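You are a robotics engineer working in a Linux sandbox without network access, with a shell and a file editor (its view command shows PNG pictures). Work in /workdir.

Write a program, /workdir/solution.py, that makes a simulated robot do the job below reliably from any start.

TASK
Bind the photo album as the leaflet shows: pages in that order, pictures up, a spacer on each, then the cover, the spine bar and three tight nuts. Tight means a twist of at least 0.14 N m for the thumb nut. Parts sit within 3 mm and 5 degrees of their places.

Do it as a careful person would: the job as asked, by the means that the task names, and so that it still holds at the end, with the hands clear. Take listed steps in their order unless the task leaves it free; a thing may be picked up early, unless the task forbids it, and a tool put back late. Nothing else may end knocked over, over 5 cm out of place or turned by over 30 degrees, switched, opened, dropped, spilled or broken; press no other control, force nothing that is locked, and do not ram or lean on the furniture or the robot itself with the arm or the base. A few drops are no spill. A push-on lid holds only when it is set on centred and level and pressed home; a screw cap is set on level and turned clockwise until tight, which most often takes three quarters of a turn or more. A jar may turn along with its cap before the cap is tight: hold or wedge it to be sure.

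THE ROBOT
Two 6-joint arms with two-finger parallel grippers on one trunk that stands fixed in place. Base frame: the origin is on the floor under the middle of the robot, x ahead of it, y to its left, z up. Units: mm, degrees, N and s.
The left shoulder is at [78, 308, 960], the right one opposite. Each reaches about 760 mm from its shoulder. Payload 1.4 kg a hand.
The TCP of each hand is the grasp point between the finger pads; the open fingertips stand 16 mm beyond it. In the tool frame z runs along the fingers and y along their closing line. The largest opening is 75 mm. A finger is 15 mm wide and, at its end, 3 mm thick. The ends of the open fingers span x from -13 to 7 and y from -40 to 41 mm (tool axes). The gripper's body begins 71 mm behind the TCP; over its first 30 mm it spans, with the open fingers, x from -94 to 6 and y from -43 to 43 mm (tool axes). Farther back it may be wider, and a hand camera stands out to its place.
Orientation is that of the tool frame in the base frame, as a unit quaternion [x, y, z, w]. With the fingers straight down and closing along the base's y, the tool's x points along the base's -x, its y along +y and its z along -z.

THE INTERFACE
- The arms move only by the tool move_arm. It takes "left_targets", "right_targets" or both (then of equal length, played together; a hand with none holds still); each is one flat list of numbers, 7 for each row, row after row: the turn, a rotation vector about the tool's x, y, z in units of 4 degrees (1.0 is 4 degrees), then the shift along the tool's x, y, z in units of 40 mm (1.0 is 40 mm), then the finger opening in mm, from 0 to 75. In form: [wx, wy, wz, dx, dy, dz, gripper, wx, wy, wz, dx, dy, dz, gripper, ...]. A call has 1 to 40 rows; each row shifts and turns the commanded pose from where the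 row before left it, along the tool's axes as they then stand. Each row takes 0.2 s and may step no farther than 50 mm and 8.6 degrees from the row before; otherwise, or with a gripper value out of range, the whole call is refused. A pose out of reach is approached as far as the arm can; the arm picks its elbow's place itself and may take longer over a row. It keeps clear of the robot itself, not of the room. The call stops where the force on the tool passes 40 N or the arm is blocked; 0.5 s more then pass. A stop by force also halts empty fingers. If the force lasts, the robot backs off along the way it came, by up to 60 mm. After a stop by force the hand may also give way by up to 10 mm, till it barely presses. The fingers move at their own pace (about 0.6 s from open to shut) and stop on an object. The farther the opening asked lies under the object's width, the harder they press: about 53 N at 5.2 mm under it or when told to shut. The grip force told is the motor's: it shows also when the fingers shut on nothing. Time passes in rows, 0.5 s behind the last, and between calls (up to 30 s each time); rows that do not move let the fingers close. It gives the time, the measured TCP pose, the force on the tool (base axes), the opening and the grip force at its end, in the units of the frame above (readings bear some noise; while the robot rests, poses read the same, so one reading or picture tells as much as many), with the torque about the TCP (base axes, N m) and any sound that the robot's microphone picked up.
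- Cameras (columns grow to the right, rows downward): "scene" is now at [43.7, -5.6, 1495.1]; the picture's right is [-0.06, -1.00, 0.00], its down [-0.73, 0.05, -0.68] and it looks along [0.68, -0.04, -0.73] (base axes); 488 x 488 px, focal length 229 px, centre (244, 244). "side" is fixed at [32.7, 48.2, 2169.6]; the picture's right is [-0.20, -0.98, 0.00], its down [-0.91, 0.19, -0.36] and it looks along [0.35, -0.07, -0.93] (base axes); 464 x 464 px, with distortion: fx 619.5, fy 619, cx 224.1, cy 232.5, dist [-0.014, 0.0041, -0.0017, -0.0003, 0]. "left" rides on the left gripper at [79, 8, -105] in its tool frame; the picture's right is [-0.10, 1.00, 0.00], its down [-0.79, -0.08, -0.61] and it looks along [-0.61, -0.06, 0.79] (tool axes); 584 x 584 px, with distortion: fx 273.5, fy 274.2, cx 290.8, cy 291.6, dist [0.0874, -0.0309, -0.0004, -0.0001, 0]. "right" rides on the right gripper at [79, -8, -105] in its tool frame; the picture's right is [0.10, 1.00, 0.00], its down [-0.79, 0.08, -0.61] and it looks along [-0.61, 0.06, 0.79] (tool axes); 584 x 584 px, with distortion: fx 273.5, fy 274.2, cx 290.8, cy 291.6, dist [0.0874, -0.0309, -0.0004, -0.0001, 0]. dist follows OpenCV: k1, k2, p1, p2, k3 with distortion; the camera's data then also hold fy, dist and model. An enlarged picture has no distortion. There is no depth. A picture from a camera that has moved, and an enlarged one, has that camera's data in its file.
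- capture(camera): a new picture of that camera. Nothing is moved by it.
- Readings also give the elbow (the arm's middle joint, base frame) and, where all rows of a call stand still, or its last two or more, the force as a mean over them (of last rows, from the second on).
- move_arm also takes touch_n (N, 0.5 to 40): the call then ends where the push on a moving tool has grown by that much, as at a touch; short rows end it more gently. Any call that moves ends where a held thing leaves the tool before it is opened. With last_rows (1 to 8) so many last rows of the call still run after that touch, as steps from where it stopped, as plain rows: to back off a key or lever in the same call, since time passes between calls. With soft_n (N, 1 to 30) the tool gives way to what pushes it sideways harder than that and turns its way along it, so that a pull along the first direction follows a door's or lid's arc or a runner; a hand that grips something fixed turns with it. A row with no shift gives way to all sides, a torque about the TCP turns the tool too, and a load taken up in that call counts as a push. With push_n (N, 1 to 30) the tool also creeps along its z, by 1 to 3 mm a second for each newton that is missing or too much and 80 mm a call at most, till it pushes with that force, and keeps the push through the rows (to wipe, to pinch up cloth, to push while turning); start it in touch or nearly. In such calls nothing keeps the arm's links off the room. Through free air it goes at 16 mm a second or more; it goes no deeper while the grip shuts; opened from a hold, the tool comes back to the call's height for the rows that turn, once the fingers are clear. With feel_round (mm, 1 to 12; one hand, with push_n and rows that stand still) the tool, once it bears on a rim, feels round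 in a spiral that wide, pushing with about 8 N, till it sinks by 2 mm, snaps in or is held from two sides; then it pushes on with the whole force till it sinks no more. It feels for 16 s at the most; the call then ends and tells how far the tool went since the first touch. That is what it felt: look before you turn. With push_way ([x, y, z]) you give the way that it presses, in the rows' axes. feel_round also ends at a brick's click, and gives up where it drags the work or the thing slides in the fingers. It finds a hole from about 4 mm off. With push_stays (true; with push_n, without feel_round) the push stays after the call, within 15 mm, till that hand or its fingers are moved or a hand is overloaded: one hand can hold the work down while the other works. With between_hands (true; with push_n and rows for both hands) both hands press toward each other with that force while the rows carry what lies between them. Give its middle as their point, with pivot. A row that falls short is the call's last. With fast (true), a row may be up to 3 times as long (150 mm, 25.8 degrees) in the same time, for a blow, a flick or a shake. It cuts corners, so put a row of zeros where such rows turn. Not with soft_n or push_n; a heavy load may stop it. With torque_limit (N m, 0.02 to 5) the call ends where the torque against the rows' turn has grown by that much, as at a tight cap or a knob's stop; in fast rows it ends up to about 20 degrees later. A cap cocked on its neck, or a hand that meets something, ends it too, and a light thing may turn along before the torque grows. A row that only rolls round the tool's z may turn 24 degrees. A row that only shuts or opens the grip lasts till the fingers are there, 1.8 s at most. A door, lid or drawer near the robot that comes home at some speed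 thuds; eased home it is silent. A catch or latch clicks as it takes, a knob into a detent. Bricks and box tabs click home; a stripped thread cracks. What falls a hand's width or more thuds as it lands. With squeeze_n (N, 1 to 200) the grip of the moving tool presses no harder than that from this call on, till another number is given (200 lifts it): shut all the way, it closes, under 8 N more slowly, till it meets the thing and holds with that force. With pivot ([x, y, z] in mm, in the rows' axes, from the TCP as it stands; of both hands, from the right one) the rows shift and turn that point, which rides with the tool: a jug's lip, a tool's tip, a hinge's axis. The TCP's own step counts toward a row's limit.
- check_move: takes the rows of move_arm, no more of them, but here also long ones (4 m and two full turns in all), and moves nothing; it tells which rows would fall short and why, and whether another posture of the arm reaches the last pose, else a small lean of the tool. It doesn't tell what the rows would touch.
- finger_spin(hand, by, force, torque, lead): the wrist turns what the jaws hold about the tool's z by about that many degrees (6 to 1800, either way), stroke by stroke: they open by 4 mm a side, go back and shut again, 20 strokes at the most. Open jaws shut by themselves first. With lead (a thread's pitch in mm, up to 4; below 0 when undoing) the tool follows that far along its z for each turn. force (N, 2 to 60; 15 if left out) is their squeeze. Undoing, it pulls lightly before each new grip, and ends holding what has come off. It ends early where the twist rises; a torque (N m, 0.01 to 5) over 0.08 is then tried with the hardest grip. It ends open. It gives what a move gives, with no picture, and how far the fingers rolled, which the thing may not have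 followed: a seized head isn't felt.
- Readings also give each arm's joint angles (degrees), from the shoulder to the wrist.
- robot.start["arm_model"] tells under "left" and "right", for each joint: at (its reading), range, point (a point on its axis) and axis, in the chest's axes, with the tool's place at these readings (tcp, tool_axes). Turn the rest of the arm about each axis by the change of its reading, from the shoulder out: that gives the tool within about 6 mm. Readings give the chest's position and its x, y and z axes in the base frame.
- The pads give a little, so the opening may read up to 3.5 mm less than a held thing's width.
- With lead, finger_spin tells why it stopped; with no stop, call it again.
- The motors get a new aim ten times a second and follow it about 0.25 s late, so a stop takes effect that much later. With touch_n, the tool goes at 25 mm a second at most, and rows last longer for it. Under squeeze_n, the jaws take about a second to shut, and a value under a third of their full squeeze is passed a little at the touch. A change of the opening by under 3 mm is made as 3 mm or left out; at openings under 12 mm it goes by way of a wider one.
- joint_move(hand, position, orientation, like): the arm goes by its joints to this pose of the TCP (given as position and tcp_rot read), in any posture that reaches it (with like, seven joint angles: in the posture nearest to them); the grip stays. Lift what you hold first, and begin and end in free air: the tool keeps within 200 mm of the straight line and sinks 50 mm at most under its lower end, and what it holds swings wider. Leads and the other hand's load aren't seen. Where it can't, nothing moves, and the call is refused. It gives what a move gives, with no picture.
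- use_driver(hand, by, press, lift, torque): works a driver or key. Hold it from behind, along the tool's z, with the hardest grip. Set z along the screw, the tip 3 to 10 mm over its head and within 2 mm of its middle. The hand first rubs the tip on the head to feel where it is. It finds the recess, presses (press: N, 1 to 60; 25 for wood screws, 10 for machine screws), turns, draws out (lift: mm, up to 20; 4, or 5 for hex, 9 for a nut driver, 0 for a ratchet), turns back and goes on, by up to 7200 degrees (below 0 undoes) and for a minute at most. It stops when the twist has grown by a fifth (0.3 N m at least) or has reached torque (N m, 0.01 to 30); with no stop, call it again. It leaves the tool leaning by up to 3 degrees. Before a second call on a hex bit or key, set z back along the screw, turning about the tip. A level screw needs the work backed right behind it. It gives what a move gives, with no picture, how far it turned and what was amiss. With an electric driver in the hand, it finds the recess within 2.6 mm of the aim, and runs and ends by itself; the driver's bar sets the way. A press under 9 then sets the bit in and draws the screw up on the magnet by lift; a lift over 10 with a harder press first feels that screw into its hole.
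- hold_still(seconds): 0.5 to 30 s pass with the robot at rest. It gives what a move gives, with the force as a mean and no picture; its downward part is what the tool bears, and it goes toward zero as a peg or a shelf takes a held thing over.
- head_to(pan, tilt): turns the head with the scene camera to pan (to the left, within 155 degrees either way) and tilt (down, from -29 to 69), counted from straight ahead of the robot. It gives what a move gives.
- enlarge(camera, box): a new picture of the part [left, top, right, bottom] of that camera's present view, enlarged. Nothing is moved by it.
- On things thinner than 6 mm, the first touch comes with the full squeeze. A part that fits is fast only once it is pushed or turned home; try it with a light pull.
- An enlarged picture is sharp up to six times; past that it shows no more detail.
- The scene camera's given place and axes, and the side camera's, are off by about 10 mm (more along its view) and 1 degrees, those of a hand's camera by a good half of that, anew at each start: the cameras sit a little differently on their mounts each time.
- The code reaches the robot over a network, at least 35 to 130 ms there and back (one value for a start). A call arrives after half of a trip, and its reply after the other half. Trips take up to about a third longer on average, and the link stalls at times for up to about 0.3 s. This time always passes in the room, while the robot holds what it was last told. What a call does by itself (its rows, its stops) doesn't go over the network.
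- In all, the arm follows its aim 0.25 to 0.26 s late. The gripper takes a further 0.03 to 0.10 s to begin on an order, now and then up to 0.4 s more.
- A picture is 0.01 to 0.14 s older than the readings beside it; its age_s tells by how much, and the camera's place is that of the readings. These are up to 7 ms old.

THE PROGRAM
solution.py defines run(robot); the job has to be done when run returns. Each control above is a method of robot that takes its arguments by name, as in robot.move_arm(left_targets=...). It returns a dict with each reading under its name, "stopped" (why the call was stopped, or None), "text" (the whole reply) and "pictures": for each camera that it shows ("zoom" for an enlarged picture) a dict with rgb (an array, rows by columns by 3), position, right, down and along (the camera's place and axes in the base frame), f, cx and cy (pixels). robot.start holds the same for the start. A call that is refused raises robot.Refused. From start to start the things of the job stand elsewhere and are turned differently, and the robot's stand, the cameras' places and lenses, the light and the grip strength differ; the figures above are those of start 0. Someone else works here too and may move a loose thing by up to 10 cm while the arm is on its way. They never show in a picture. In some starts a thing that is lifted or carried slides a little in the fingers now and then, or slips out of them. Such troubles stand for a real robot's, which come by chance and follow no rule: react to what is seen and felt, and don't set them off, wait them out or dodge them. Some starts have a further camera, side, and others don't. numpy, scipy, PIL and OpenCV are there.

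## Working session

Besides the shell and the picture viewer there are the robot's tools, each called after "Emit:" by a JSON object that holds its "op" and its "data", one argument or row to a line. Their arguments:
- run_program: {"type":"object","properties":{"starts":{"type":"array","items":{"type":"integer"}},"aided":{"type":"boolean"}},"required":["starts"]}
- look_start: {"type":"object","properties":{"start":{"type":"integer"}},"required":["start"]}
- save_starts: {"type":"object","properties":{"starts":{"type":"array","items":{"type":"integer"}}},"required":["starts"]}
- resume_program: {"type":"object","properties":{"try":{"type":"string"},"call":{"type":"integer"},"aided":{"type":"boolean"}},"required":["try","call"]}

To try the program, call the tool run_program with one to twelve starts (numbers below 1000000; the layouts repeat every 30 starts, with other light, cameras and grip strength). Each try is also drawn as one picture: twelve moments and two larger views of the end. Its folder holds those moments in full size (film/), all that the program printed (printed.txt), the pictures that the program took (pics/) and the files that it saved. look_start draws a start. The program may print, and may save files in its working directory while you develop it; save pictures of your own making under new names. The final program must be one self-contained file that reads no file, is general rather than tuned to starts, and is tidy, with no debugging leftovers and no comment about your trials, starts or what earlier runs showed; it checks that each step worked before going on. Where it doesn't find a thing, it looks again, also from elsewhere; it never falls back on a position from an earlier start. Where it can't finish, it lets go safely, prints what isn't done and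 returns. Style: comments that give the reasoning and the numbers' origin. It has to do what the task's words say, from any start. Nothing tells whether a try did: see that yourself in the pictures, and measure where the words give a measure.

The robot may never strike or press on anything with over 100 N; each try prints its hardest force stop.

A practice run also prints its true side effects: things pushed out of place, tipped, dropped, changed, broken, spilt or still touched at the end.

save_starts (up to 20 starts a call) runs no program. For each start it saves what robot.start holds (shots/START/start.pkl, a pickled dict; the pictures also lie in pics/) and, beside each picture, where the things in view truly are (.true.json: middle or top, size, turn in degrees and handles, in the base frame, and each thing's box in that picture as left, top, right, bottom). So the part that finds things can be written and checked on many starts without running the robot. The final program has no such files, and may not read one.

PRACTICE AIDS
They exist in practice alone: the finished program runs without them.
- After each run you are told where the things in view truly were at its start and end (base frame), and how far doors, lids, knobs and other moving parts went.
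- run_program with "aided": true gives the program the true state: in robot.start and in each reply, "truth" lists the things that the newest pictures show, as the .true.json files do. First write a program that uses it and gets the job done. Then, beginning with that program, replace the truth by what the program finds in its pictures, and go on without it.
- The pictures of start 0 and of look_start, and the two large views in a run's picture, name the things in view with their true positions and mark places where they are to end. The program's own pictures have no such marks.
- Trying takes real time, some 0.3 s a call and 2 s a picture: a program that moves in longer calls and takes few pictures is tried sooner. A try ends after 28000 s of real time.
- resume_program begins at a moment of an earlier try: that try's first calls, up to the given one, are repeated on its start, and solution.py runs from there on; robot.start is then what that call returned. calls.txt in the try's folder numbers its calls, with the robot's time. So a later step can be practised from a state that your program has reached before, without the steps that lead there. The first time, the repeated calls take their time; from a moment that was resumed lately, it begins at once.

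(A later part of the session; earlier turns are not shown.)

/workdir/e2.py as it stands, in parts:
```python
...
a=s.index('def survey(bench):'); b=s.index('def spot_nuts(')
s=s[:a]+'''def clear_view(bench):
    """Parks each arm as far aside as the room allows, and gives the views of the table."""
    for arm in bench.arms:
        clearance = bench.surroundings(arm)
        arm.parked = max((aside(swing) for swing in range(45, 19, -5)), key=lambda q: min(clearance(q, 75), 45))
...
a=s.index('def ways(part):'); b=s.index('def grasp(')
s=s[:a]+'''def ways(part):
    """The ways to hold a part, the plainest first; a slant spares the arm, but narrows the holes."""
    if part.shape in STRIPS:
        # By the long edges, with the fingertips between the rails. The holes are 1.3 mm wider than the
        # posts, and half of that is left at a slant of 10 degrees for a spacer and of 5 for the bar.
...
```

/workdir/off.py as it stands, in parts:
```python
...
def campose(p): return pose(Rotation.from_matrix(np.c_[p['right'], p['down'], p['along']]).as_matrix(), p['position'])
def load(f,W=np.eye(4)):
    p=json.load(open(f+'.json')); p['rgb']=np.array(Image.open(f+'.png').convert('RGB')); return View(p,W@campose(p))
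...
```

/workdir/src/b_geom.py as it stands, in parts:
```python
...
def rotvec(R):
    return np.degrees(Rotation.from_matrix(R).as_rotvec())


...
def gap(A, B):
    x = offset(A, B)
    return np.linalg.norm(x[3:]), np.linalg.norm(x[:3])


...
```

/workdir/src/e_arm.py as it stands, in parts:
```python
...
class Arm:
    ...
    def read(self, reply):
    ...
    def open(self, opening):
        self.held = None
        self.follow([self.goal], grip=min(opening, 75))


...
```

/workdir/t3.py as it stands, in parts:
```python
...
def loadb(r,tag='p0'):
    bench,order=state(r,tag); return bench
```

```bash
cd /workdir; for s in 225 45 105; do echo "== $s"; cat lg >/dev/null; ./lg 049_start$s | grep -E "relay|ASTRAY|STOPPED|TROUBLE|Trouble|KeyError|at grasp|shut|nut lifted|TEXT|CHECKPOINT" | cut -c1-330 | head -50; done
```

```text
== 225
CHECKPOINT ready call 47 real 68
relay [ 38.3   39.49 -40.01] right 2.5 30 16 [ 0.  0. 45.] -> [-215.   25.  -40.] 8.0 75
at grasp [-0.21  0.24  0.08 -0.2   0.6  -0.26] [ 9.9  4.5 -0.9]
shut 18.7 18.1 [-0.41  0.28 -0.28  0.96 -1.45 -2.4 ] [-4.7 -2.6  0.4]
nut lifted 18.7 [-4.61 -0.34 21.37]
CHECKPOINT p0 call 105 real 223
at grasp [ 0.18 -0.18 -0.05  0.2   0.24  0.19] [-1.3  0.9 -0.1]
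shut 4.4 49.6 [-0.19 -0.41 -0.1   1.48  0.2   1.54] [-1.9  0.   0. ]
at grasp [-0.03 -0.17  0.02  0.25  0.36 -1.01] [-0.4 -0.9  3.6]
shut 4.3 50.0 [-0.06 -0.16 -0.32 -0.29 -0.5  -0.89] [-0.1 -0.4  0.9]
CHECKPOINT p1 call 159 real 311
    if bench.stack or _CALLS[0] > 260: raise KeyError('enough')
KeyError: 'enough'
== 45
CHECKPOINT ready call 47 real 69
relay [ 38.45  39.46 -40.01] right 2.3 30 16 [ 0.  0. 45.] -> [-215.   25.  -40.] 8.0 75
at grasp [-0.05  0.16  0.07  0.04  0.31 -0.62] [11.6  5.6 -1.4]
shut 18.8 16.3 [-0.08 -0.15 -0.09  0.22  0.84 -3.02] [8.  2.5 0.5]
nut lifted 18.8 [-4.3   0.01 20.84]
CHECKPOINT p0 call 99 real 225
at grasp [-0.14  0.28  0.24 -0.56 -0.09  0.92] [-8.1 -0.7 -2.2]
shut 4.3 50.3 [ 0.03  0.09  0.35 -0.02  0.45  1.14] [-6.5 -0.3  0.2]
at grasp [-0.07 -0.18  0.07  0.43 -0.09 -0.7 ] [-4.2  1.1  0.1]
shut 4.3 50.4 [-0.03 -0.1   0.09  0.63  0.03 -1.57] [-1.2  0.8  0. ]
CHECKPOINT p1 call 148 real 315
    if bench.stack or _CALLS[0] > 260: raise KeyError('enough')
KeyError: 'enough'
== 105
CHECKPOINT ready call 47 real 68
relay [ 38.5   38.98 -40.  ] right 2.9 30 16 [ 0.  0. 45.] -> [-215.   50.  -40.] 8.0 75
at grasp [ 0.17 -0.09 -0.12  0.37  0.52 -0.2 ] [-4.  -1.4  1.1]
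shut 0.0 38.5 [ 0.05  0.02 -0.25  0.68  0.49  6.18] [13.7  6.9 -1.4]
TROUBLE Traceback (most recent call last):
    relay(bench, nut, bench.arms)
  File "solution.py", line 1698, in relay
    raise Trouble(f'the {arm.side} hand has missed the {part.name}')
<run_path>.Trouble: the right hand has missed the nut
relay [ 40.05  48.18 -40.  ] right -0.1 60 20 [ 0.  0. 45.] -> [-215.   50.  -40.] 8.0 75
ASTRAY right 150 [ 1.26 -3.1  -0.93 14.61 -0.35  7.94] [25.88 70.21 47.24 27.94 71.72  1.3 ] [25.89 70.89 45.7  30.09 71.56  1.19]
ASTRAY right 152 [ 0.99 -3.16 -0.67 14.26 -0.55  8.35] [26.   70.48 46.29 28.78 71.68  1.11] [25.9  70.9  45.68 30.11 71.56  1.18]
at grasp [ 0.38 -1.1   0.    3.44  1.2   2.46] [ 8.8  4.  -0.3]
shut 18.8 16.6 [ 0.16 -0.35 -0.03  0.44  0.43  1.98] [-2.  -2.6  0.6]
nut lifted 18.8 [-5.45 -2.19 25.5 ]
CHECKPOINT p0 call 162 real 354
at grasp [-0.25  0.23 -0.44 -1.35 -0.41 -1.34] [-0.9  0.1 -0.4]
shut 4.3 49.7 [-0.31 -0.05 -0.32 -0.37 -1.01 -1.53] [-1.4 -0.3  0. ]
at grasp [ 0.14  0.06 -0.11  0.09 -0.63  0.32] [-2.1  1.7 -0.2]
shut 4.3 49.9 [ 0.2   0.09 -0.09 -0.07 -0.5   0.43] [-0.3  0.2  0.3]
CHECKPOINT p1 call 215 real 443
    if bench.stack or _CALLS[0] > 260: raise KeyError('enough')
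KeyError: 'enough'
```

```bash
cd /workdir; sed -n 79,106p runs/049_start225/calls.txt | tr '\n' ';'; echo; sed -n 79,175p runs/048_start225/calls.txt | tr '\n' ';'; echo; ./lg 049_start225 | sed -n '/relay/,/p0/p' | cut -c1-220; ls runs/048_start225 runs/048_start225/film
```

```text
79 101.3 s hold_still;80 101.3 s enlarge;81 107.8 s move_arm;82 137.7 s move_arm;83 138.7 s hold_still;84 138.8 s enlarge;85 139.8 s move_arm;86 140.6 s move_arm;87 141.3 s move_arm;88 142.0 s move_arm;89 142.8 s move_arm;90 143.5 s move_arm;91 144.9 s move_arm;92 145.6 s move_arm;93 146.3 s move_arm;94 147.3 s move_arm;95 148.0 s move_arm;96 149.6 s move_arm;97 151.5 s move_arm;98 152.6 s hold_still;99 152.6 s enlarge;100 158.1 s move_arm;101 160.4 s move_arm;102 161.4 s move_arm;103 163.1 s move_arm;104 171.2 s move_arm;105 171.3 s enlarge;106 171.4 s enlarge;
79 105.2 s hold_still;80 105.2 s enlarge;81 111.7 s move_arm;82 140.7 s move_arm;83 141.8 s hold_still;84 141.8 s enlarge;85 142.9 s move_arm;86 143.7 s move_arm;87 144.4 s move_arm;88 145.2 s move_arm;89 145.9 s move_arm;90 146.7 s move_arm;91 148.0 s move_arm;92 148.7 s move_arm;93 150.5 s move_arm;94 151.6 s hold_still;95 152.3 s move_arm;96 153.4 s move_arm;97 154.6 s move_arm;98 155.8 s move_arm;99 156.7 s move_arm;100 157.8 s move_arm;101 158.8 s move_arm;102 159.7 s move_arm;103 166.2 s move_arm;104 166.2 s enlarge;105 166.3 s enlarge;106 166.3 s enlarge;107 166.4 s enlarge;108 166.4 s enlarge;109 167.3 s enlarge;110 167.3 s enlarge;111 173.5 s move_arm;112 174.5 s hold_still;113 174.5 s capture;114 175.4 s enlarge;115 175.5 s enlarge;116 175.5 s enlarge;117 175.6 s enlarge;118 175.6 s enlarge;119 184.3 s move_arm;120 191.1 s move_arm;121 192.1 s hold_still;122 192.2 s capture;123 193.0 s enlarge;124 193.1 s enlarge;125 193.1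 s enlarge;126 193.2 s enlarge;127 193.2 s enlarge;128 201.8 s move_arm;129 207.2 s move_arm;130 208.2 s hold_still;131 208.2 s capture;132 210.1 s hold_still;133 210.1 s enlarge;134 216.6 s move_arm;135 243.2 s move_arm;136 244.3 s hold_still;137 245.0 s move_arm;138 247.2 s move_arm;139 253.4 s move_arm;140 253.5 s enlarge;141 253.5 s enlarge;142 253.6 s enlarge;143 253.6 s enlarge;144 253.7 s enlarge;145 254.5 s enlarge;146 254.6 s enlarge;147 260.7 s move_arm;148 261.7 s hold_still;149 261.8 s capture;150 262.6 s enlarge;151 262.7 s enlarge;152 262.7 s enlarge;153 262.8 s enlarge;154 262.8 s enlarge;155 271.4 s move_arm;156 278.1 s move_arm;157 279.2 s hold_still;158 279.2 s capture;159 280.1 s enlarge;160 280.1 s enlarge;161 280.1 s enlarge;162 280.2 s enlarge;163 280.2 s enlarge;164 288.8 s move_arm;165 294.1 s move_arm;166 295.1 s hold_still;167 295.1 s capture;168 297.1 s hold_still;169 297.1 s enlarge;170 303.6 s move_arm;171 330.0 s move_arm;172 331.0 s hold_still;173 331.0 s enlarge;174 332.0 s move_arm;175 333.2 s move_arm;
relay [ 38.3   39.49 -40.01] right 2.5 30 16 [ 0.  0. 45.] -> [-215.   25.  -40.] 8.0 75
  fix right 0.52 [ 0.04  0.26  0.03 -2.68 -2.43 -2.67] [0.13 0.21 0.13 0.19 0.1  0.19] #53
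at grasp [-0.21  0.24  0.08 -0.2   0.6  -0.26] [ 9.9  4.5 -0.9]
shut 18.7 18.1 [-0.41  0.28 -0.28  0.96 -1.45 -2.4 ] [-4.7 -2.6  0.4]
  locate nut [0.41] [ 0.01  0.01 -0.    2.45 -1.93  0.99] [0.82 0.8  0.01 0.87 0.26 0.64] #54
nut lifted 18.7 [-4.61 -0.34 21.37]
  locate nut [0.56] [-0.    0.    0.   -0.41  0.01 -0.  ] [0.01 0.01 0.01 0.21 0.19 0.1 ] #55
CHECKPOINT p0 call 105 real 223
runs/048_start225:
calls.txt
film
film.png
pics
printed.txt
solution.py

runs/048_start225/film:
00_0s.png
01_18s.png
02_42s.png
03_79s.png
04_112s.png
05_166s.png
06_217s.png
07_294s.png
08_397s.png
09_536s.png
10_662s.png
11_785s.png
```

```bash
cd /workdir; ./lg 049_start105 | sed -n '/relay/,/p0/p' | cut -c1-220; cat src/g_survey.py
```

```text
relay [ 38.5   38.98 -40.  ] right 2.9 30 16 [ 0.  0. 45.] -> [-215.   50.  -40.] 8.0 75
  fix right 0.66 [ 0.06  0.02  0.01 -3.01 -0.88 -0.61] [0.12 0.21 0.13 0.2  0.1  0.2 ] #53
at grasp [ 0.17 -0.09 -0.12  0.37  0.52 -0.2 ] [-4.  -1.4  1.1]
shut 0.0 38.5 [ 0.05  0.02 -0.25  0.68  0.49  6.18] [13.7  6.9 -1.4]
TROUBLE Traceback (most recent call last):
  File "solution.py", line 1961, in persist
    return step(attempt > 0)
  File "solution.py", line 1978, in <lambda>
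    persist(bench, lambda again: clear_nuts(bench))
                                 ~~~~~~~~~~^^^^^^^
  File "solution.py", line 1716, in clear_nuts
    relay(bench, nut, bench.arms)
    ~~~~~^^^^^^^^^^^^^^^^^^^^^^^^
  File "solution.py", line 1698, in relay
    pick_nut(bench, nut, reach)
    ~~~~~~~~^^^^^^^^^^^^^^^^^^^
  File "solution.py", line 1668, in pick_nut
    grasp(arm, nut, reach.grip, reach.approach, 20)
    ~~~~~^^^^^^^^^^^^^^^^^^^^^^^^^^^^^^^^^^^^^^^^^^
  File "solution.py", line 1334, in grasp
    raise Trouble(f'the {arm.side} hand has missed the {part.name}')
<run_path>.Trouble: the right hand has missed the nut
 #54
nuts [(array([-226.,  130.]), np.float64(0.55)), (array([-196.,  340.]), np.float64(0.53)), (array([48., 48.]), np.float64(0.27))]
  locate nut [0.56] [ 0.   -0.    0.    0.53 -0.9  -0.  ] [0.01 0.01 0.01 0.26 0.24 0.1 ] #55
  locate nut [0.51] [-0.    0.    0.    0.66 -0.37 -0.  ] [0.01 0.01 0.01 0.28 0.26 0.1 ] #56
  locate nut [0.33] [ 0.   -0.    0.   -1.16 -0.13 -0.  ] [0.01 0.01 0.01 0.68 0.55 0.1 ] #57
  fix left 0.64 [0.06 0.   0.07 0.25 0.77 0.7 ] [0.12 0.13 0.12 0.37 0.26 0.29] #58
nuts []
nuts [(array([48., 48.]), np.float64(0.25))]
  locate nut [0.24] [ 0.   -0.    0.   -0.61  0.27 -0.  ] [0.01 0.01 0.01 0.81 0.62 0.1 ] #59
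  fix right 0.58 [-0.04 -0.03  0.03  0.68 -0.26  1.05] [0.12 0.15 0.12 0.39 0.25 0.28] #60
nuts [(array([-16., 440.]), np.float64(0.19))]
  locate nut [0.] [0. 0. 0. 0. 0. 0.] [0.01 0.01 0.01 3.   3.   0.1 ] #61
nuts [(array([48., 48.]), np.float64(0.27))]
  locate nut [0.33] [-0.   -0.    0.   -1.11 -0.73 -0.  ] [0.01 0.01 0.01 0.65 0.59 0.1 ] #62
  fix left 0.68 [-0.03  0.06  0.05  0.25 -0.63 -0.67] [0.13 0.14 0.13 0.4  0.48 0.63] #63
nuts [(array([42., 50.]), np.float64(0.51))]
  locate nut [0.48] [ 0.   -0.    0.   -1.95 -1.82 -0.  ] [0.01 0.01 0.01 0.11 0.15 0.1 ] #64
NUTS [array([-225.47,  129.1 ,  -40.  ]), array([-195.34,  339.63,  -40.  ]), array([ 40.05,  48.18, -40.  ])]
relay [ 40.05  48.18 -40.  ] right -0.1 60 20 [ 0.  0. 45.] -> [-215.   50.  -40.] 8.0 75
  fix right 0.77 [-0.05 -0.05  0.11  0.15  0.09  0.49] [0.13 0.14 0.13 0.24 0.35 0.28] #65
ASTRAY right 150 [ 1.26 -3.1  -0.93 14.61 -0.35  7.94] [25.88 70.21 47.24 27.94 71.72  1.3 ] [25.89 70.89 45.7  30.09 71.56  1.19]
ASTRAY right 152 [ 0.99 -3.16 -0.67 14.26 -0.55  8.35] [26.   70.48 46.29 28.78 71.68  1.11] [25.9  70.9  45.68 30.11 71.56  1.18]
at grasp [ 0.38 -1.1   0.    3.44  1.2   2.46] [ 8.8  4.  -0.3]
shut 18.8 16.6 [ 0.16 -0.35 -0.03  0.44  0.43  1.98] [-2.  -2.6  0.6]
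  locate nut [0.35] [ 0.06  0.04 -0.   -0.38  0.41  0.46] [0.87 0.78 0.01 0.78 0.84 0.57] #66
nut lifted 18.8 [-5.45 -2.19 25.5 ]
  locate nut [0.57] [-0.   -0.    0.   -0.62 -1.18 -0.  ] [0.01 0.01 0.01 0.27 0.23 0.1 ] #67
CHECKPOINT p0 call 162 real 354
# ---------------------------------------------------------------- the survey

def find_jig(bench, pan, tilt):
    """Turns the head and founds the world's frame on the jig; tells whether it was found."""
    bench.robot.head_to(pan=pan, tilt=tilt)
    camera, claimed = bench.cameras['scene'], camera_pose(bench.robot.capture(camera='scene')['pictures']['scene'])
    tiles = [camera.view(claimed, (410, y, 750), 270) for y in (-360, 40, 440)]
    pattern = flat_pattern(((-130, 11.5), (-85.5, 85.5)), ((-137, 20.6), (-94.6, 94.6)))
    # The jig's top is sought on several levels round that of a work table, 780 mm over the floor.
    found = [search(tiles, pattern, z, (250, -350), (750, 350), np.arange(-20, 21, 2.0))[0] for z in range(740, 821, 20)]
    head = inv(max(found, key=lambda item: item[0])[1]) @ claimed
    view = camera.view(head, JIG.skin())
    fit = align([view], [(JIG, np.eye(4))], (-60, 0, 0), doubt(1.2, (12, 6, 15)), rounds=2)
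    log('jig', [round(float(f[0]), 2) for f in found], round(fit.quality, 2))  # dev
    if fit.quality < 0.55:
        return False
    bench.head = inv(fit.move) @ head
    # The robot stands level as the jig does; only the camera's claimed place and heading are used.
    base = pose(p=bench.head[:3, 3]) @ turn(z=heading(bench.head @ inv(claimed))) @ pose(p=-claimed[:3, 3])
    for arm in bench.arms:
        arm.base = base
    bench.fixtures = {name: Part(name, shape, T) for name, shape, T in (
        ('jig', JIG, np.eye(4)), ('room', ROOM, np.eye(4)), ('trunk', TRUNK, base))}
    return True


def table_views(bench):
    """The whole table in enlarged tiles; where they overlap, the later ones count."""
    return [bench.look(points=apply(bench.left.base, (410, y, 750)), margin=270) for y in (-720, 760, -360, 40, 440)]


def tint(view, points):
    """The mean colour of a view at these points, on a logarithmic scale."""
    return np.median(sample(view.log, view.px(points)), axis=0)


def strip_poses(tiles, levels, low, high, headings):
    """The poses of the upper faces of all that looks like a strip on these levels, the most like one first."""
    def pierced(T):      # the gaps between the strips have their outline too, but no holes
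        view = max(tiles, key=lambda view: -abs(view.px(T[:3, 3]) - view.size / 2).max())
        holes = apply(T, POSTS)
        return np.linalg.norm(tint(view, holes) - tint(view, np.vstack([holes + d * T[:3, 1] for d in (-8, 8)])))

    pattern, poses = flat_pattern(((-11, 11), (-85, 85))), []
    found = [item for z in levels for item in search(tiles, pattern, z, low, high, headings)[:30]]
    for _, T in sorted(found, key=lambda item: -item[0] * min(pierced(item[1]), 0.5)):
        if all(gap(T, other)[0] > 30 for other in poses):
            poses.append(T)
    return poses


def find_strips(bench, tiles):
    """The six spacers and the spine bar on their rails, or None."""
    poses = strip_poses(tiles, [RAILS + 3], (-300, 100), (150, 650), np.arange(-120, -59, 2.0))[:7]
    strips = [Part('spacer', SPACER, T @ shift(z=-3)) for T in sorted(poses, key=lambda T: T[1, 3])]
    view = bench.look(points=np.vstack([strip.skin for strip in strips]))
    # Brass is far poorer in blue than the spacers' card.
    bar = max(strips, key=lambda strip: tint(view, apply(strip.T, POSTS / 2 + (5, 0, 3))) @ (1, 0, -1))
    bar.name, bar.shape = 'spine bar', BAR
    if len(strips) < 7 or min(bench.locate([view], [strip], doubt((0.1, 0.1, 1), (2, 2, 0.2))) for strip in strips) < 0.4:
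        return None
    middle = np.mean([strip.middle for strip in strips], 0)
    bench.fixtures['rails'] = Part('rails', STRIP_RACK, shift(*middle[:2]) @ turn(z=heading(bar.T) + 90))
    return strips


def find_sheets(bench, tiles):
    """The seven sheets that stand in their rack, each with the colour of its upper edge, or None."""
    slots = [shift(y=k * SLOT_PITCH) for k in range(-3, 4)]
    comb = flat_pattern(*[((-85, 85), (slot[1, 3] - 2.5, slot[1, 3] + 2.5)) for slot in slots])
    found = search(tiles, comb, PAGE_TOPS, (-300, -600), (150, -100), np.arange(-30, 31, 2.0))
    view = bench.look(points=apply(found[0][1], PAGE_RACK.skin() * (1, 1.3, 1) + (0, 0, 50)), margin=40)
    # The comb fits nearly as well one slot aside, but then one of its sheets is not there.
    racks = []
    for _, T in found[:3]:
        bench.parts = [Part('page', PAGE, T @ slot @ STANDING) for slot in slots]
        bench.locate([view], bench.parts, doubt((0.3, 0.3, 1), (3, 3, 0.5)))
        qualities = [bench.locate([view], [sheet], doubt((1, 0.1, 0.3), (1, 1, 0.2))) for sheet in bench.parts]
        racks.append((min(qualities), T, bench.parts))
    quality, rack, sheets = max(racks, key=lambda item: item[0])
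    if quality < 0.35:
        return None
    bench.fixtures['rack'] = Part('rack', PAGE_RACK, rack)
    for sheet in sheets:
        sheet.colour = tint(view, apply(sheet.T, np.linspace((-126, -80, 5), (-126, 80, 5), 40)))
    cover = min(sheets, key=lambda sheet: sheet.colour.mean())
    cover.name, cover.shape = 'cover', COVER
    log([(s.name, s.colour) for s in sheets])  # dev
    dump('rack', view, [s.thing for s in sheets])  # dev
    return sheets


def find_nuts(bench, tiles):
    """All that looks like a nut on the table, the most like one first."""
    X = level(TABLE + 10, (-334, -640), (150, 640), 2.0)
    image, shown = redraw(tiles, X)
    shown &= ~ndimage.binary_dilation([hidden(row, tiles[0].eye, tiles[0].screens, tiles[0].balls) for row in X])
    # In green less blue, wood lies 0.5 over the table and brass, even in the shade, 0.7 to 1.5.
    yellow = image @ (0, 1, -1)
    brass = np.clip((yellow - np.median(yellow[shown])) / 0.4 - 1, 0, 1) * shown
    score = ndimage.gaussian_filter(brass, 2.5) - 2 * ndimage.gaussian_filter(brass, 10)
    peaks = np.argwhere((score == ndimage.maximum_filter(score, 9)) & (score > 0.15))
    log('nuts', [(X[tuple(p)][:2], round(score[tuple(p)], 2)) for p in sorted(peaks, key=lambda p: -score[tuple(p)])])  # dev
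    return [Part('nut', NUT, shift(*X[i, j, :2], TABLE)) for i, j in sorted(peaks, key=lambda p: -score[tuple(p)])]


def read_leaflet(bench, pages):
    """The pages in the order of the leaflet's steps, or None."""
    def on_panels(*points):
        return PANELS[:, None] + np.c_[points, np.zeros(len(points))]

    drawn, blank = on_panels((25, 40), (50, 48), (75, 38), (50, 22)), on_panels((5, 55), (8, 10), (95, 10), (96, 60))
    view = bench.look(points=[(x, y, z) for x, z in ((40, TABLE), (380, 230)) for y in (-380, 380)], margin=0)
    light = cv2.GaussianBlur(view.log.mean(2), (0, 0), 1.5)
    # The leaflet stands where each of its twelve drawings is darker than the paper round it.
    places = np.array(list(itertools.product(range(30, 300, 6), range(-250, 251, 6), [TABLE + 2])))
    found = []
    for angle in range(-30, 31, 2):
        dark, bright = (sample(light, view.px(apply(turn(z=angle) @ PROPPED, points) + places[:, None, None]))
                        for points in (drawn, blank))
        score = np.tanh(3 * (bright.min(2) - dark.mean(2))).mean(1)
        found.append((score.max(), shift(*places[score.argmax()]) @ turn(z=angle) @ PROPPED))
    score, T = max(found, key=lambda item: item[0])
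    leaflet = bench.fixtures['leaflet'] = Part('leaflet', LEAFLET, T)
    view = bench.look(points=apply(T, LEAFLET.skin()))
    if score < 0.5 or bench.locate([view], [leaflet], doubt((0.2, 0.5, 1.5), (4, 4, 0.5)), rounds=2) < 0.4:
        return None
    # Steps 2 to 7 each add a page, whose colour shows left and right of its photo.
    rims = on_panels(*np.linspace((17.5, 38), (25, 49.5), 8), *np.linspace((75, 33), (82, 44), 8))
    printed = [tint(view, apply(leaflet.T, rims[k])) - tint(view, apply(leaflet.T, blank[k])) for k in range(1, 7)]

    def hues(colours):      # free of brightness and of the light's own colour
        colours = np.array(colours) - np.mean(colours, axis=0)
        colours -= colours.mean(1, keepdims=True)
        return colours / colours.std()

    misfit = cdist(hues(printed), hues([page.colour for page in pages]))
    steps, order = linear_sum_assignment(misfit ** 2)
    log('leaflet', round(score, 2), leaflet.T[:3, 3], round(heading(leaflet.T)) + 90, order, misfit[steps, order], np.sort(misfit, 1)[:, 1])  # dev
    return [pages[k] for k in order] if misfit[steps, order].max() < 1 else None


def clear_view(bench):
    """Parks each arm as far aside as the room allows, and gives the views of the table."""
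    for arm in bench.arms:
        clearance = bench.surroundings(arm)
        arm.parked = max((aside(swing) for swing in range(45, 19, -5)), key=lambda q: min(clearance(q, 75), 45))
        bench.park(arm)
    return table_views(bench)


def survey(bench):
    """Finds the jig and the parts, and gives these in the order in which they go on the posts."""
    for arm in bench.arms:
        arm.follow([arm.parked])
    for pan, tilt in ((0, 55), (12, 48), (-12, 60)):
        bench.parts = []
        tiles = find_jig(bench, pan, tilt) and clear_view(bench)
        strips = tiles and find_strips(bench, tiles)
        sheets = strips and find_sheets(bench, tiles)
        pages = sheets and read_leaflet(bench, [sheet for sheet in sheets if sheet.shape is PAGE])
        if pages:
            bench.parts = strips + sheets
            spacers = [strip for strip in strips if strip.shape is SPACER]
            last = [part for shape in (COVER, BAR) for part in bench.parts if part.shape is shape]
            return [*itertools.chain(*zip(pages, spacers)), *last]
    raise Trouble('the jig, the parts or the leaflet cannot be made out')


def seat_camera(bench, arm):
    """Measures by the outline of its own fingers how the camera sits on the hand; tells whether it could."""
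    view = bench.look(arm, apply(arm.hand, (0, 0, -10)), margin=55)
    view.T, view.screens, view.balls = arm.mount, [], view.balls[:0]
    fit = align([view], [(finger_shape(arm.opening), np.eye(4))], arm.mount[:3, 3], doubt(0.6, 6), rounds=2)
    log('mount', arm.side, round(fit.quality, 2), offset(arm.mount, inv(fit.move) @ arm.mount))  # dev
    dump('fingers', view, [(finger_shape(arm.opening), fit.move)])  # dev
    if fit.quality > 0.5:
        arm.mount = inv(fit.move) @ arm.mount
    return fit.quality > 0.5


def calibrate(bench, arm):
    """Begins to learn the arm's errors, by looking at the jig from three sides."""
    high = [(35, 30, (-140, 70, 190)), (30, 35, (-110, 70, 200)), (35, 10, (-140, 10, 180))]
    low = [(35, 60, (-60, 110, 130)), (40, 25, (-150, 40, 110)), (40, 40, (-130, 90, 120))]
    seated, fixes = False, 0
    while fixes < 3:
        # Before its first fix the hand may be 40 mm off: it stays high, and the picture is not enlarged.
        viewpoints = low if fixes else high
        if not viewpoints:
            raise Trouble(f'the {arm.side} camera does not make out its fingers and the jig')
        if not fixes:
            arm.forget()      # a first fix that the enlarged picture has not borne out would mislead the next
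        lean, swing, (x, y, z) = viewpoints.pop(0)
        q = arm.posture(shift(x, y * arm.sign, z) @ turn(z=-swing * arm.sign) @ leaning(lean))
        if arm.margin(q) > 2:
            bench.travel(arm, q)
            seated = seated or seat_camera(bench, arm)
            if seated and (fixes or bench.fix(arm, bench.look(arm), trust=0.15, guesses=20)):
                fixes += bench.fix(arm, bench.look(arm, JIG.skin(), margin=20))
    bench.park(arm)


def spot_nuts(bench, views, arm=None):
    """Adds to the parts what looks like a nut in these views and still does so when it is enlarged."""
    for nut in find_nuts(bench, views)[:6]:
        known = [part for part in bench.parts if part.shape is NUT]
        if len(known) < 3 and all(gap(nut.T, other.T)[0] > 18 for other in known):
            view = bench.look(arm, nut.middle, margin=30)
            if bench.locate([view], [nut], doubt(0.01, (3, 3, 0.1)), rounds=2) > 0.35:
                bench.parts.append(nut)
    return sum(part.shape is NUT for part in bench.parts)


def seek_nuts(bench):
    """Finds the loose nuts anew; the hands look where the head cannot: under the album, behind it and behind the racks."""
    bench.parts = [part for part in bench.parts if part not in bench.loose_nuts]
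    found = spot_nuts(bench, table_views(bench))
    for arm, lean, swing, at in ((bench.left, 35, -20, (-165, 20, 25)), (bench.right, 35, 20, (-165, -20, 25)),
                                 (bench.left, 45, -60, (20, 110, 110)), (bench.left, 0, 0, (-200, 450, 170)),
                                 (bench.right, 0, 0, (-200, -450, 200))):
        hand = shift(*at) @ turn(z=swing) @ leaning(lean)
        if found < 3 and arm.margin(arm.posture(hand)) > 0:
            bench.travel(arm, hand)
            view = bench.look(arm)
            bench.fix(arm, view)
            found = spot_nuts(bench, [view], arm)
            if found < 3:      # the head now sees what the parked arm hid
                found = spot_nuts(bench, table_views(bench))
            bench.park(arm)
    log('NUTS', [part.T[:3, 3] for part in bench.parts if part.shape is NUT])  # dev
    if found < 3:
        raise Trouble(f'only {found} of the three nuts can be found')


def seek_part(bench, part):
    """Finds a part anew: a sheet in its slot, a strip anywhere on the rails, on the table or aslant between them."""
    poses = [part.home]
    if part.shape in STRIPS:
        others = [other for other in bench.parts if other.shape in STRIPS and other is not part]
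        holes = np.vstack([apply(other.T, POSTS)[:, :2] for other in others])
        midway = (RAILS + TABLE) / 2 + part.thickness
        found = strip_poses(table_views(bench), [midway], (-334, -600), (200, 650), np.arange(-180, 0, 2.0))
        found = [T for T in found if cdist(apply(T, POSTS)[:, :2], holes).min(1).max() > 22]
        poses = [T @ shift(z=-part.thickness) for T in found[:6]]
    fits = [(0.0, part.home)]
    for T in poses:
        view = bench.look(points=apply(T, part.shape.skin()), margin=40)
        for slant in (0, -7, 7) if part.shape in STRIPS else (0,):
            part.T = T @ turn(x=slant)
            fits.append((bench.locate([view], [part], doubt((3, 3, 2), (4, 6, 4), T), rounds=3), part.T))
    quality, part.T = max(fits, key=lambda fit: fit[0])
    if quality < 0.55:
        part.T = part.home
        raise Trouble(f'the {part.name} cannot be found where a hand could take it')
```

```bash
cd /workdir; cat lg; grep -H "STOPPED" runs/*/log.txt runs/*/*/log.txt 2>/dev/null | grep -v torque | cut -c1-260 | head -40; echo; grep -h "TEXT" runs/04*/log.txt 2>/dev/null | sed 's/TEXT [0-9]* //' | sed 's/[0-9.-]\+/N/g' | cut -c1-200 | sort | uniq -c | sort -rn | head -30
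```

```text
#!/bin/bash
# lg [run-prefix] : log without dump lines
d=$(ls -d /workdir/runs/$1* | tail -1); echo $d; awk '/^    # /{printf " #%s",$2; next}{printf "\n%s",$0}END{print ""}' $d/log.txt
runs/026_start6/log.txt:STOPPED left stopped in row 9 (left hand): the held thing left the tool; the commanded pose is now the measured one [ 1.4 -1.2 -0.1]
runs/033_start49/log.txt:STOPPED right stopped in row 3 (right hand): the arm was blocked; the commanded pose is now the measured one [0.  0.7 1.4]
runs/034_start60/log.txt:STOPPED right stopped in row 1 (right hand): the held thing left the tool; the commanded pose is now the measured one [11.   0.8  1.1] 19.3
runs/034_start60/log.txt:STOPPED right stopped in row 5 (right hand): the held thing left the tool; the commanded pose is now the measured one [-0.1  0.7  0.2] 0.0
runs/034_start71/log.txt:STOPPED left stopped in row 3 (left hand): the held thing left the tool; the commanded pose is now the measured one [ 8.  -4.4  0.4] 0.0
runs/034_start75/log.txt:STOPPED left stopped in row 8 (left hand): the held thing left the tool; the commanded pose is now the measured one [-0.5 -0.2  0.6] 0.0
runs/034_start77/log.txt:STOPPED right stopped in row 5 (right hand): the held thing left the tool; the commanded pose is now the measured one [-0.6 -0.7  1.3] 0.8
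runs/034_start77/log.txt:STOPPED right stopped in row 1 (right hand): the held thing left the tool; the commanded pose is now the measured one [-0.4 -0.3 -0.3] 0.0
runs/044_start103/log.txt:STOPPED right stopped in row 7 (right hand): the held thing left the tool; the commanded pose is now the measured one [-0.5 -0.1  0.1] 0.0
runs/044_start107/log.txt:STOPPED right stopped in row 7 (right hand): the held thing left the tool; the commanded pose is now the measured one [-0.1 -0.2 -0.5] 0.0
runs/045_start208/log.txt:STOPPED left stopped in row 8 (left hand): the held thing left the tool; the commanded pose is now the measured one [ 0.   0.7 -0.5] 0.0

     29 move_arm ['stopped in row N (right hand): the torque grew by the amount asked; the commanded pose is now the measured one']
     18 move_arm ['stopped in row N (left hand): the torque grew by the amount asked; the commanded pose is now the measured one']
      2 move_arm ['stopped in row N (right hand): the held thing left the tool; the commanded pose is now the measured one']
      1 move_arm ['stopped in row N (left hand): the held thing left the tool; the commanded pose is now the measured one']
      1 move_arm ["right hand out of reach, approached as far as the arm can: row N (row N: the arm would meet the robot's body; short by N mm and N degrees)"]
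```

```bash
cd /workdir; cat t26.py; cat off.py; cat t3.py | head -40; ls runs/048_start225/pics | sed -n '1,400p' | tr '\n' ' ' | cut -c1-1500
```

```text
exec(open('/workdir/off.py').read())
def zooms(run):
    f=sorted(glob.glob('/workdir/runs/%s/pics/*_zoom.png'%run),key=lambda f:int(os.path.basename(f).split('_')[0]))
    L=[l.split() for l in open('/workdir/runs/%s/calls.txt'%run)]
    return dict(zip([int(l[0]) for l in L if l[3]=='enlarge'],f)),L
if __name__=='__main__':
    Z,L=zooms(sys.argv[1])
    if len(sys.argv)==4:
        print(' '.join('%s:%s:%s'%(l[0],l[1],l[3][:4]) for l in L[int(sys.argv[2]):int(sys.argv[3])]))
    else:
        ims=[]
        for n in map(int,sys.argv[4:]):
            im=np.array(Image.open(Z[n]).convert('RGB')); im=np.clip(im*min(2.2,225/np.percentile(im,99)),0,255).astype(np.uint8); cv2.putText(im,str(n),(8,40),0,1.3,(255,255,0),3); ims.append(im)
        save('m',ims,int(sys.argv[3]),int(sys.argv[2]))
import json, sys, pickle, itertools, time, numpy as np, cv2
from scipy.spatial.transform import Rotation
from scipy.optimize import least_squares
from scipy import ndimage
from typing import NamedTuple
from PIL import Image, ImageDraw
import os
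log=print
def dump(*a,**k): pass
for _f in sorted(os.listdir('/workdir/src')):
    if _f[1]=='_' and _f[0] in 'abcdefghij': exec(compile(open('/workdir/src/'+_f).read(),_f,'exec'))
np.set_printoptions(precision=2, suppress=True, linewidth=200)
TABLE_TOP=ROOM
def campose(p): return pose(Rotation.from_matrix(np.c_[p['right'], p['down'], p['along']]).as_matrix(), p['position'])
def load(f,W=np.eye(4)):
    p=json.load(open(f+'.json')); p['rgb']=np.array(Image.open(f+'.png').convert('RGB')); return View(p,W@campose(p))
def recview(d,W=np.eye(4)):
    return View(dict(rgb=d['rgb'],f=d['f'],fy=d['fy'],cx=d['c'][0],cy=d['c'][1],dist=d['dist']),W@d['T'])
def draw(view,things,s=2,box=None,col=(0,255,0),gain=1.):
    im=cv2.resize(np.clip(view.rgb*gain,0,255).astype(np.uint8),None,fx=s,fy=s,interpolation=cv2.INTER_CUBIC)
    if things:
        P,D=outline(view,things)
        for u in (view.px(P)+.5)*s-.5: cv2.circle(im,(int(round(u[0]*16)),int(round(u[1]*16))),12,col,-1,cv2.LINE_AA,4)
    if box: im=im[box[1]*s:box[3]*s,box[0]*s:box[2]*s]
    return im
def save(name,ims,cols=None,size=None):
    if not isinstance(ims,list): ims=[ims]
    if size: ims=[cv2.resize(i,None,fx=size/max(i.shape[:2]),fy=size/max(i.shape[:2]),interpolation=cv2.INTER_AREA) for i in ims]
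    cols=cols or len(ims); h=max(i.shape[0] for i in ims); w=max(i.shape[1] for i in ims)
    W=np.zeros((h*-(-len(ims)//cols),w*cols,3),np.uint8)
    for k,i in enumerate(ims):
        if i.ndim==2: i=np.dstack([i]*3)
        W[k//cols*h:k//cols*h+i.shape[0],k%cols*w:k%cols*w+i.shape[1]]=i
    Image.fromarray(W).save('/workdir/v/'+name+'.png')
_s=open('/workdir/src/dev.py').read()
import io,base64,glob
exec(_s[_s.index('class Proxy'):_s.index('def checkpoint')])
def run_dir(r): return sorted(glob.glob('/workdir/runs/%s*'%r))[0]
def dview(r,n):
    d=thaw(open(run_dir(r)+'/d%03d.pkl'%n,'rb').read())
    v=View(dict(rgb=cv2.imdecode(d['rgb'],1),f=d['f'][0],fy=d['f'][1],cx=d['c'][0]+.5,cy=d['c'][1]+.5,dist=d['dist']),d['T']); v.balls=d['balls']; v.screens=[s for s in d['screens'] if all(s[0] is not t[0] or gap(s[1],t[1])[0]>12 for t in d['things'])]
    return v,d['things']
def state(r,tag): return thaw(open(run_dir(r)+'/cp_%s.pkl'%tag,'rb').read())[2]
def culprit(bench,arm,q,but=()):
    B=arm.balls(q,27); out=[]
    for p in (*bench.fixtures.values(),*bench.parts):
        if p is arm.held or p in but: continue
        for sp in p.shape.boxes:
            P=apply(inv(p.T),B[:,:3]); o=np.maximum(sp[:,0]-P,P-sp[:,1]); d=np.linalg.norm(np.maximum(o,0),axis=1)+np.minimum(o.max(1),0)-B[:,3]
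            out.append((round(d.min(),1),p.name,int(d.argmin())-len(B),B[d.argmin()].round()))
    return sorted(out,key=lambda t:t[0])[:3]
exec(open('/workdir/off.py').read())
def loadb(r,tag='p0'):
    bench,order=state(r,tag); return bench
000_left.json 000_left.png 000_right.json 000_right.png 000_scene.json 000_scene.png 000_side.json 000_side.png 005_scene.json 005_scene.png 006_zoom.json 006_zoom.png 007_zoom.json 007_zoom.png 008_zoom.json 008_zoom.png 009_zoom.json 009_zoom.png 012_zoom.json 012_zoom.png 013_zoom.json 013_zoom.png 014_zoom.json 014_zoom.png 015_zoom.json 015_zoom.png 016_zoom.json 016_zoom.png 017_zoom.json 017_zoom.png 019_zoom.json 019_zoom.png 020_zoom.json 020_zoom.png 021_zoom.json 021_zoom.png 025_zoom.json 025_zoom.png 027_left.json 027_left.png 030_zoom.json 030_zoom.png 033_zoom.json 033_zoom.png 037_zoom.json 037_zoom.png 043_zoom.json 043_zoom.png 045_right.json 045_right.png 047_zoom.json 047_zoom.png 051_zoom.json 051_zoom.png 054_zoom.json 054_zoom.png 057_zoom.json 057_zoom.png 058_zoom.json 058_zoom.png 059_zoom.json 059_zoom.png 060_zoom.json 060_zoom.png 061_zoom.json 061_zoom.png 062_zoom.json 062_zoom.png 063_zoom.json 063_zoom.png 064_zoom.json 064_zoom.png 068_left.json 068_left.png 069_zoom.json 069_zoom.png 070_zoom.json 070_zoom.png 071_zoom.json 071_zoom.png 072_zoom.json 072_zoom.png 073_zoom.json 073_zoom.png 074_zoom.json 074_zoom.png 080_right.json 080_right.png 081_zoom.json 081_zoom.png 082_zoom.json 082_zoom.png 083_zoom.json 083_zoom.png 084_zoom.json 084_zoom.png 085_zoom.json 085_zoom.png 086_zoom.json 086_zoom.png 092_left.json 092_left.png 094_zoom.json 094_zoom.png 100_zoom.json 100_zoom.png 123_zoom.json 123_zoom.png 124_zoom.json 124_zoom.png 125_z
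```

```bash
cd /workdir; cat > t28.py <<'E'
exec(open('/workdir/off.py').read())
fs=sorted(glob.glob('/workdir/runs/048_start225/pics/*_left.json')+glob.glob('/workdir/runs/048_start225/pics/*_right.json'))
for f in fs:
    p=json.load(open(f)); T=campose(p); print(os.path.basename(f),T[:3,3].round(1),rotvec(T[:3,:3]).round(1))
print(json.load(open(fs[-1])).keys())
E
python t28.py; python t26.py 048_start225 175 330
```

```text
000_left.json [ 232.8  121.  1095.8] [110.8  99.6  33.9]
000_right.json [ 153.8 -498.8 1092.5] [100.6 111.2  37. ]
027_left.json [ 300.7   97.8 1011.4] [96.3 49.  41.6]
045_right.json [ 307.5 -173.2 1011.7] [ 52.6 107.8  81.3]
068_left.json [275.6  42.8 847.1] [102.   59.7  45.1]
080_right.json [259.5 -99.8 848.7] [62.3 99.8 74.7]
092_left.json [513.9 187.7 902.2] [97.9 21.8 17.6]
132_left.json [279.7  42.8 847.4] [101.4  60.   45.5]
143_right.json [ 258.2 -103.5  849. ] [ 62.9 100.2  75.1]
153_left.json [519.3 189.9 905.9] [97.5 21.7 18.3]
174_left.json [283.9  39.  854.6] [98.9 58.1 46.7]
184_right.json [ 257.7 -102.5  847.9] [ 62.8 100.8  74.5]
194_left.json [516.7 187.9 921.7] [95.3 19.2 20.3]
230_left.json [281.4  40.1 853.8] [98.3 58.4 46.7]
240_right.json [ 260.6 -102.6  846.8] [ 63.  100.6  74.6]
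250_left.json [517.9 189.1 921.2] [95.4 19.3 20.2]
286_left.json [281.8  42.7 854.5] [98.3 58.3 46.4]
296_right.json [ 259.  -103.2  847.9] [ 62.9 100.5  74.9]
305_left.json [515.1 188.7 922.2] [95.3 19.5 19.8]
dict_keys(['position', 'right', 'down', 'along', 'f', 'cx', 'cy', 'fy', 'dist', 'model', 'age_s'])
176:334.1:move 177:335.1:move 178:336.0:move 179:337.0:move 180:338.3:move 181:339.3:move 182:340.2:move 183:341.1:move 184:342.1:move 185:342.8:move 186:344.8:move 187:345.7:move 188:347.3:move 189:348.6:move 190:350.2:move 191:356.8:move 192:356.8:enla 193:356.9:enla 194:356.9:enla 195:357.0:enla 196:357.0:enla 197:357.8:enla 198:357.9:enla 199:363.3:move 200:364.4:hold 201:364.4:capt 202:365.3:enla 203:365.3:enla 204:365.4:enla 205:365.4:enla 206:365.5:enla 207:374.1:move 208:380.8:move 209:381.9:hold 210:381.9:capt 211:382.8:enla 212:382.8:enla 213:382.9:enla 214:382.9:enla 215:383.0:enla 216:391.5:move 217:396.8:move 218:397.8:hold 219:397.8:capt 220:399.7:hold 221:399.7:enla 222:406.2:move 223:432.7:move 224:433.7:hold 225:434.0:enla 226:435.1:move 227:436.0:move 228:437.0:move 229:438.0:move 230:439.0:move 231:440.0:move 232:441.4:move 233:442.3:move 234:443.2:move 235:444.2:move 236:445.1:move 237:446.1:move 238:448.2:move 239:449.2:move 240:450.8:move 241:452.1:move 242:453.7:move 243:459.9:move 244:460.0:enla 245:460.0:enla 246:460.1:enla 247:460.1:enla 248:460.1:enla 249:461.0:enla 250:461.1:enla 251:466.5:move 252:467.5:hold 253:467.6:capt 254:468.4:enla 255:468.5:enla 256:468.6:enla 257:468.6:enla 258:468.6:enla 259:477.2:move 260:484.1:move 261:485.1:hold 262:485.1:capt 263:486.0:enla 264:486.0:enla 265:486.1:enla 266:486.1:enla 267:486.2:enla 268:494.7:move 269:499.9:move 270:501.0:hold 271:501.0:capt 272:502.9:hold 273:502.9:enla 274:509.5:move 275:536.1:move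 276:537.1:hold 277:537.1:enla 278:538.1:move 279:539.3:move 280:540.5:move 281:541.6:move 282:542.5:move 283:543.5:move 284:544.8:move 285:545.8:move 286:546.9:move 287:547.8:move 288:548.9:move 289:549.8:move 290:551.8:move 291:552.7:move 292:554.5:move 293:556.0:move 294:562.2:move 295:562.3:enla 296:566.4:move 297:567.5:hold 298:567.5:enla 299:568.6:move 300:569.3:move 301:570.1:move 302:570.8:move 303:572.1:move 304:572.9:move 305:573.8:move 306:579.4:move 307:582.4:move 308:582.5:enla 309:588.4:move 310:589.5:hold 311:590.5:hold 312:590.6:enla 313:591.6:move 314:592.5:move 315:593.5:move 316:594.4:move 317:595.3:move 318:596.3:move 319:597.6:move 320:598.6:move 321:599.5:move 322:600.5:move 323:601.4:move 324:602.4:move 325:603.3:move 326:604.2:move 327:605.6:move 328:606.9:move 329:612.5:move 330:613.3:move
```

```bash
cd /workdir; cat > t29.py <<'E'
exec(open('/workdir/t3.py').read())
for r in sorted(glob.glob('/workdir/runs/045_start2*'))+sorted(glob.glob('/workdir/runs/049_*')):
    r=os.path.basename(r); out=[]
    for tag in ('ready','p0','p7','p14','n1','n2','n3'):
        try: b=loadb(r,tag)
        except Exception as e: continue
        out.append(tag+' '+' '.join('%.0f/%.1f/%.1f'%(*gap(a.aim,a.reading),abs(a.goal-a.angles).max()) for a in b.arms))
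    print(r[-3:],' | '.join(out))
E
python t29.py
```

```text
200 ready 3/0.4/0.3 3/0.7/0.4 | p0 3/0.4/0.3 3/0.7/0.4 | p7 5/0.7/0.9 1/0.5/0.3 | p14 3/0.6/0.4 2/0.5/0.4 | n1 3/0.6/0.4 4/0.5/0.3 | n2 2/0.4/0.7 4/0.5/0.3 | n3 3/0.4/0.8 12/1.1/2.3
201 ready 1/0.3/0.3 2/0.5/0.3 | p0 1/0.5/0.4 2/0.5/0.3 | p7 2/0.5/0.7 2/0.4/0.3 | p14 2/0.7/0.3 3/0.4/0.2 | n1 3/0.6/1.0 3/0.4/0.2 | n2 2/0.8/0.7 3/0.4/0.2 | n3 4/0.7/1.4 3/0.4/0.2
202 ready 2/0.5/0.4 3/0.3/0.5 | p0 3/0.1/0.3 3/0.3/0.5 | p7 6/0.6/0.4 5/0.1/0.7 | p14 6/0.4/0.5 4/0.6/0.3 | n1 6/0.4/0.5 7/0.6/1.0 | n2 2/0.7/1.3 7/0.6/1.0 | n3 2/0.7/1.3 10/0.9/1.5
203 ready 1/0.3/0.4 1/0.5/0.2 | p0 3/0.3/0.2 1/0.5/0.2 | p7 3/0.5/0.3 2/0.3/0.2 | p14 4/0.4/0.3 1/0.4/0.5 | n1 4/0.4/0.3 7/0.5/1.3 | n2 2/0.3/0.6 7/0.5/1.3 | n3 3/0.8/1.1 7/0.5/1.3
204 ready 1/0.2/0.5 2/0.3/0.3 | p0 4/0.6/0.3 2/0.3/0.3 | p7 2/0.5/1.1 3/0.4/0.3 | p14 4/0.7/0.3 5/0.2/0.6 | n1 4/0.7/0.3 10/0.9/2.0 | n2 5/0.5/1.7 10/0.9/2.0 | n3 4/0.8/1.5 10/0.9/2.0
205 ready 2/0.5/0.3 3/0.2/0.5 | p0 3/0.6/0.4 3/0.2/0.5 | p7 3/0.4/0.3 2/0.3/0.2 | p14 3/0.7/0.6 3/0.3/0.4 | n1 5/0.9/1.7 3/0.3/0.4 | n2 2/0.5/0.8 3/0.3/0.4 | n3 4/0.9/1.5 3/0.3/0.4
206 ready 2/0.5/0.4 3/0.6/0.6 | p0 2/0.5/0.6 3/0.6/0.6 | p7 3/0.7/0.6 3/0.3/0.9
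207 ready 2/0.6/0.3 1/0.3/0.4 | p0 2/0.6/0.3 1/0.3/0.4 | p7 4/0.2/0.6 3/0.3/0.3 | p14 5/0.6/0.6 2/0.3/0.3 | n1 5/0.6/0.6 6/0.4/0.6 | n2 2/0.1/0.9 6/0.4/0.6 | n3 3/0.4/1.1 6/0.4/0.6
208 ready 3/0.5/0.4 2/0.7/0.4 | p0 5/0.2/0.6 2/0.7/0.4 | p7 4/0.1/0.5 4/0.4/0.8 | p14 2/0.6/0.4 6/0.4/0.9 | n1 4/0.8/1.4 6/0.4/0.9 | n2 4/1.0/1.5 6/0.4/0.9 | n3 2/0.8/1.1 6/0.4/0.9
209 ready 2/0.5/0.3 2/0.5/0.4 | p0 3/0.4/0.4 2/0.5/0.4 | p7 4/0.7/0.8 2/0.4/0.3 | p14 3/0.5/0.7 1/0.4/0.5 | n1 3/0.5/0.7 5/0.1/0.7 | n2 1/0.5/0.5 5/0.1/0.7 | n3 1/0.5/0.5 10/0.9/1.9
210 ready 2/0.4/0.3 2/0.4/0.3 | p0 3/0.5/0.5 2/0.4/0.3 | p7 5/0.2/0.7 2/0.3/0.5 | p14 5/0.6/0.4 2/0.2/0.2 | n1 5/0.6/0.4 4/0.4/0.6 | n2 4/0.6/1.0 4/0.4/0.6 | n3 4/0.6/1.0 8/0.9/1.0
211 ready 2/0.6/0.6 2/0.4/0.4 | p0 2/0.5/0.3 2/0.4/0.4 | p7 1/0.3/0.7 2/0.4/0.3 | p14 2/0.6/0.6 4/0.2/0.6 | n1 2/0.6/0.6 3/0.2/1.1 | n2 1/0.5/0.7 3/0.2/1.1
105 ready 4/0.4/0.4 3/0.3/0.6 | p0 2/0.3/0.2 3/0.2/0.4
225 ready 5/0.3/0.7 2/0.6/0.6 | p0 2/0.3/0.5 6/0.4/0.5
t45 ready 2/0.6/0.3 1/0.5/0.2 | p0 4/0.5/0.2 3/0.3/0.1
```

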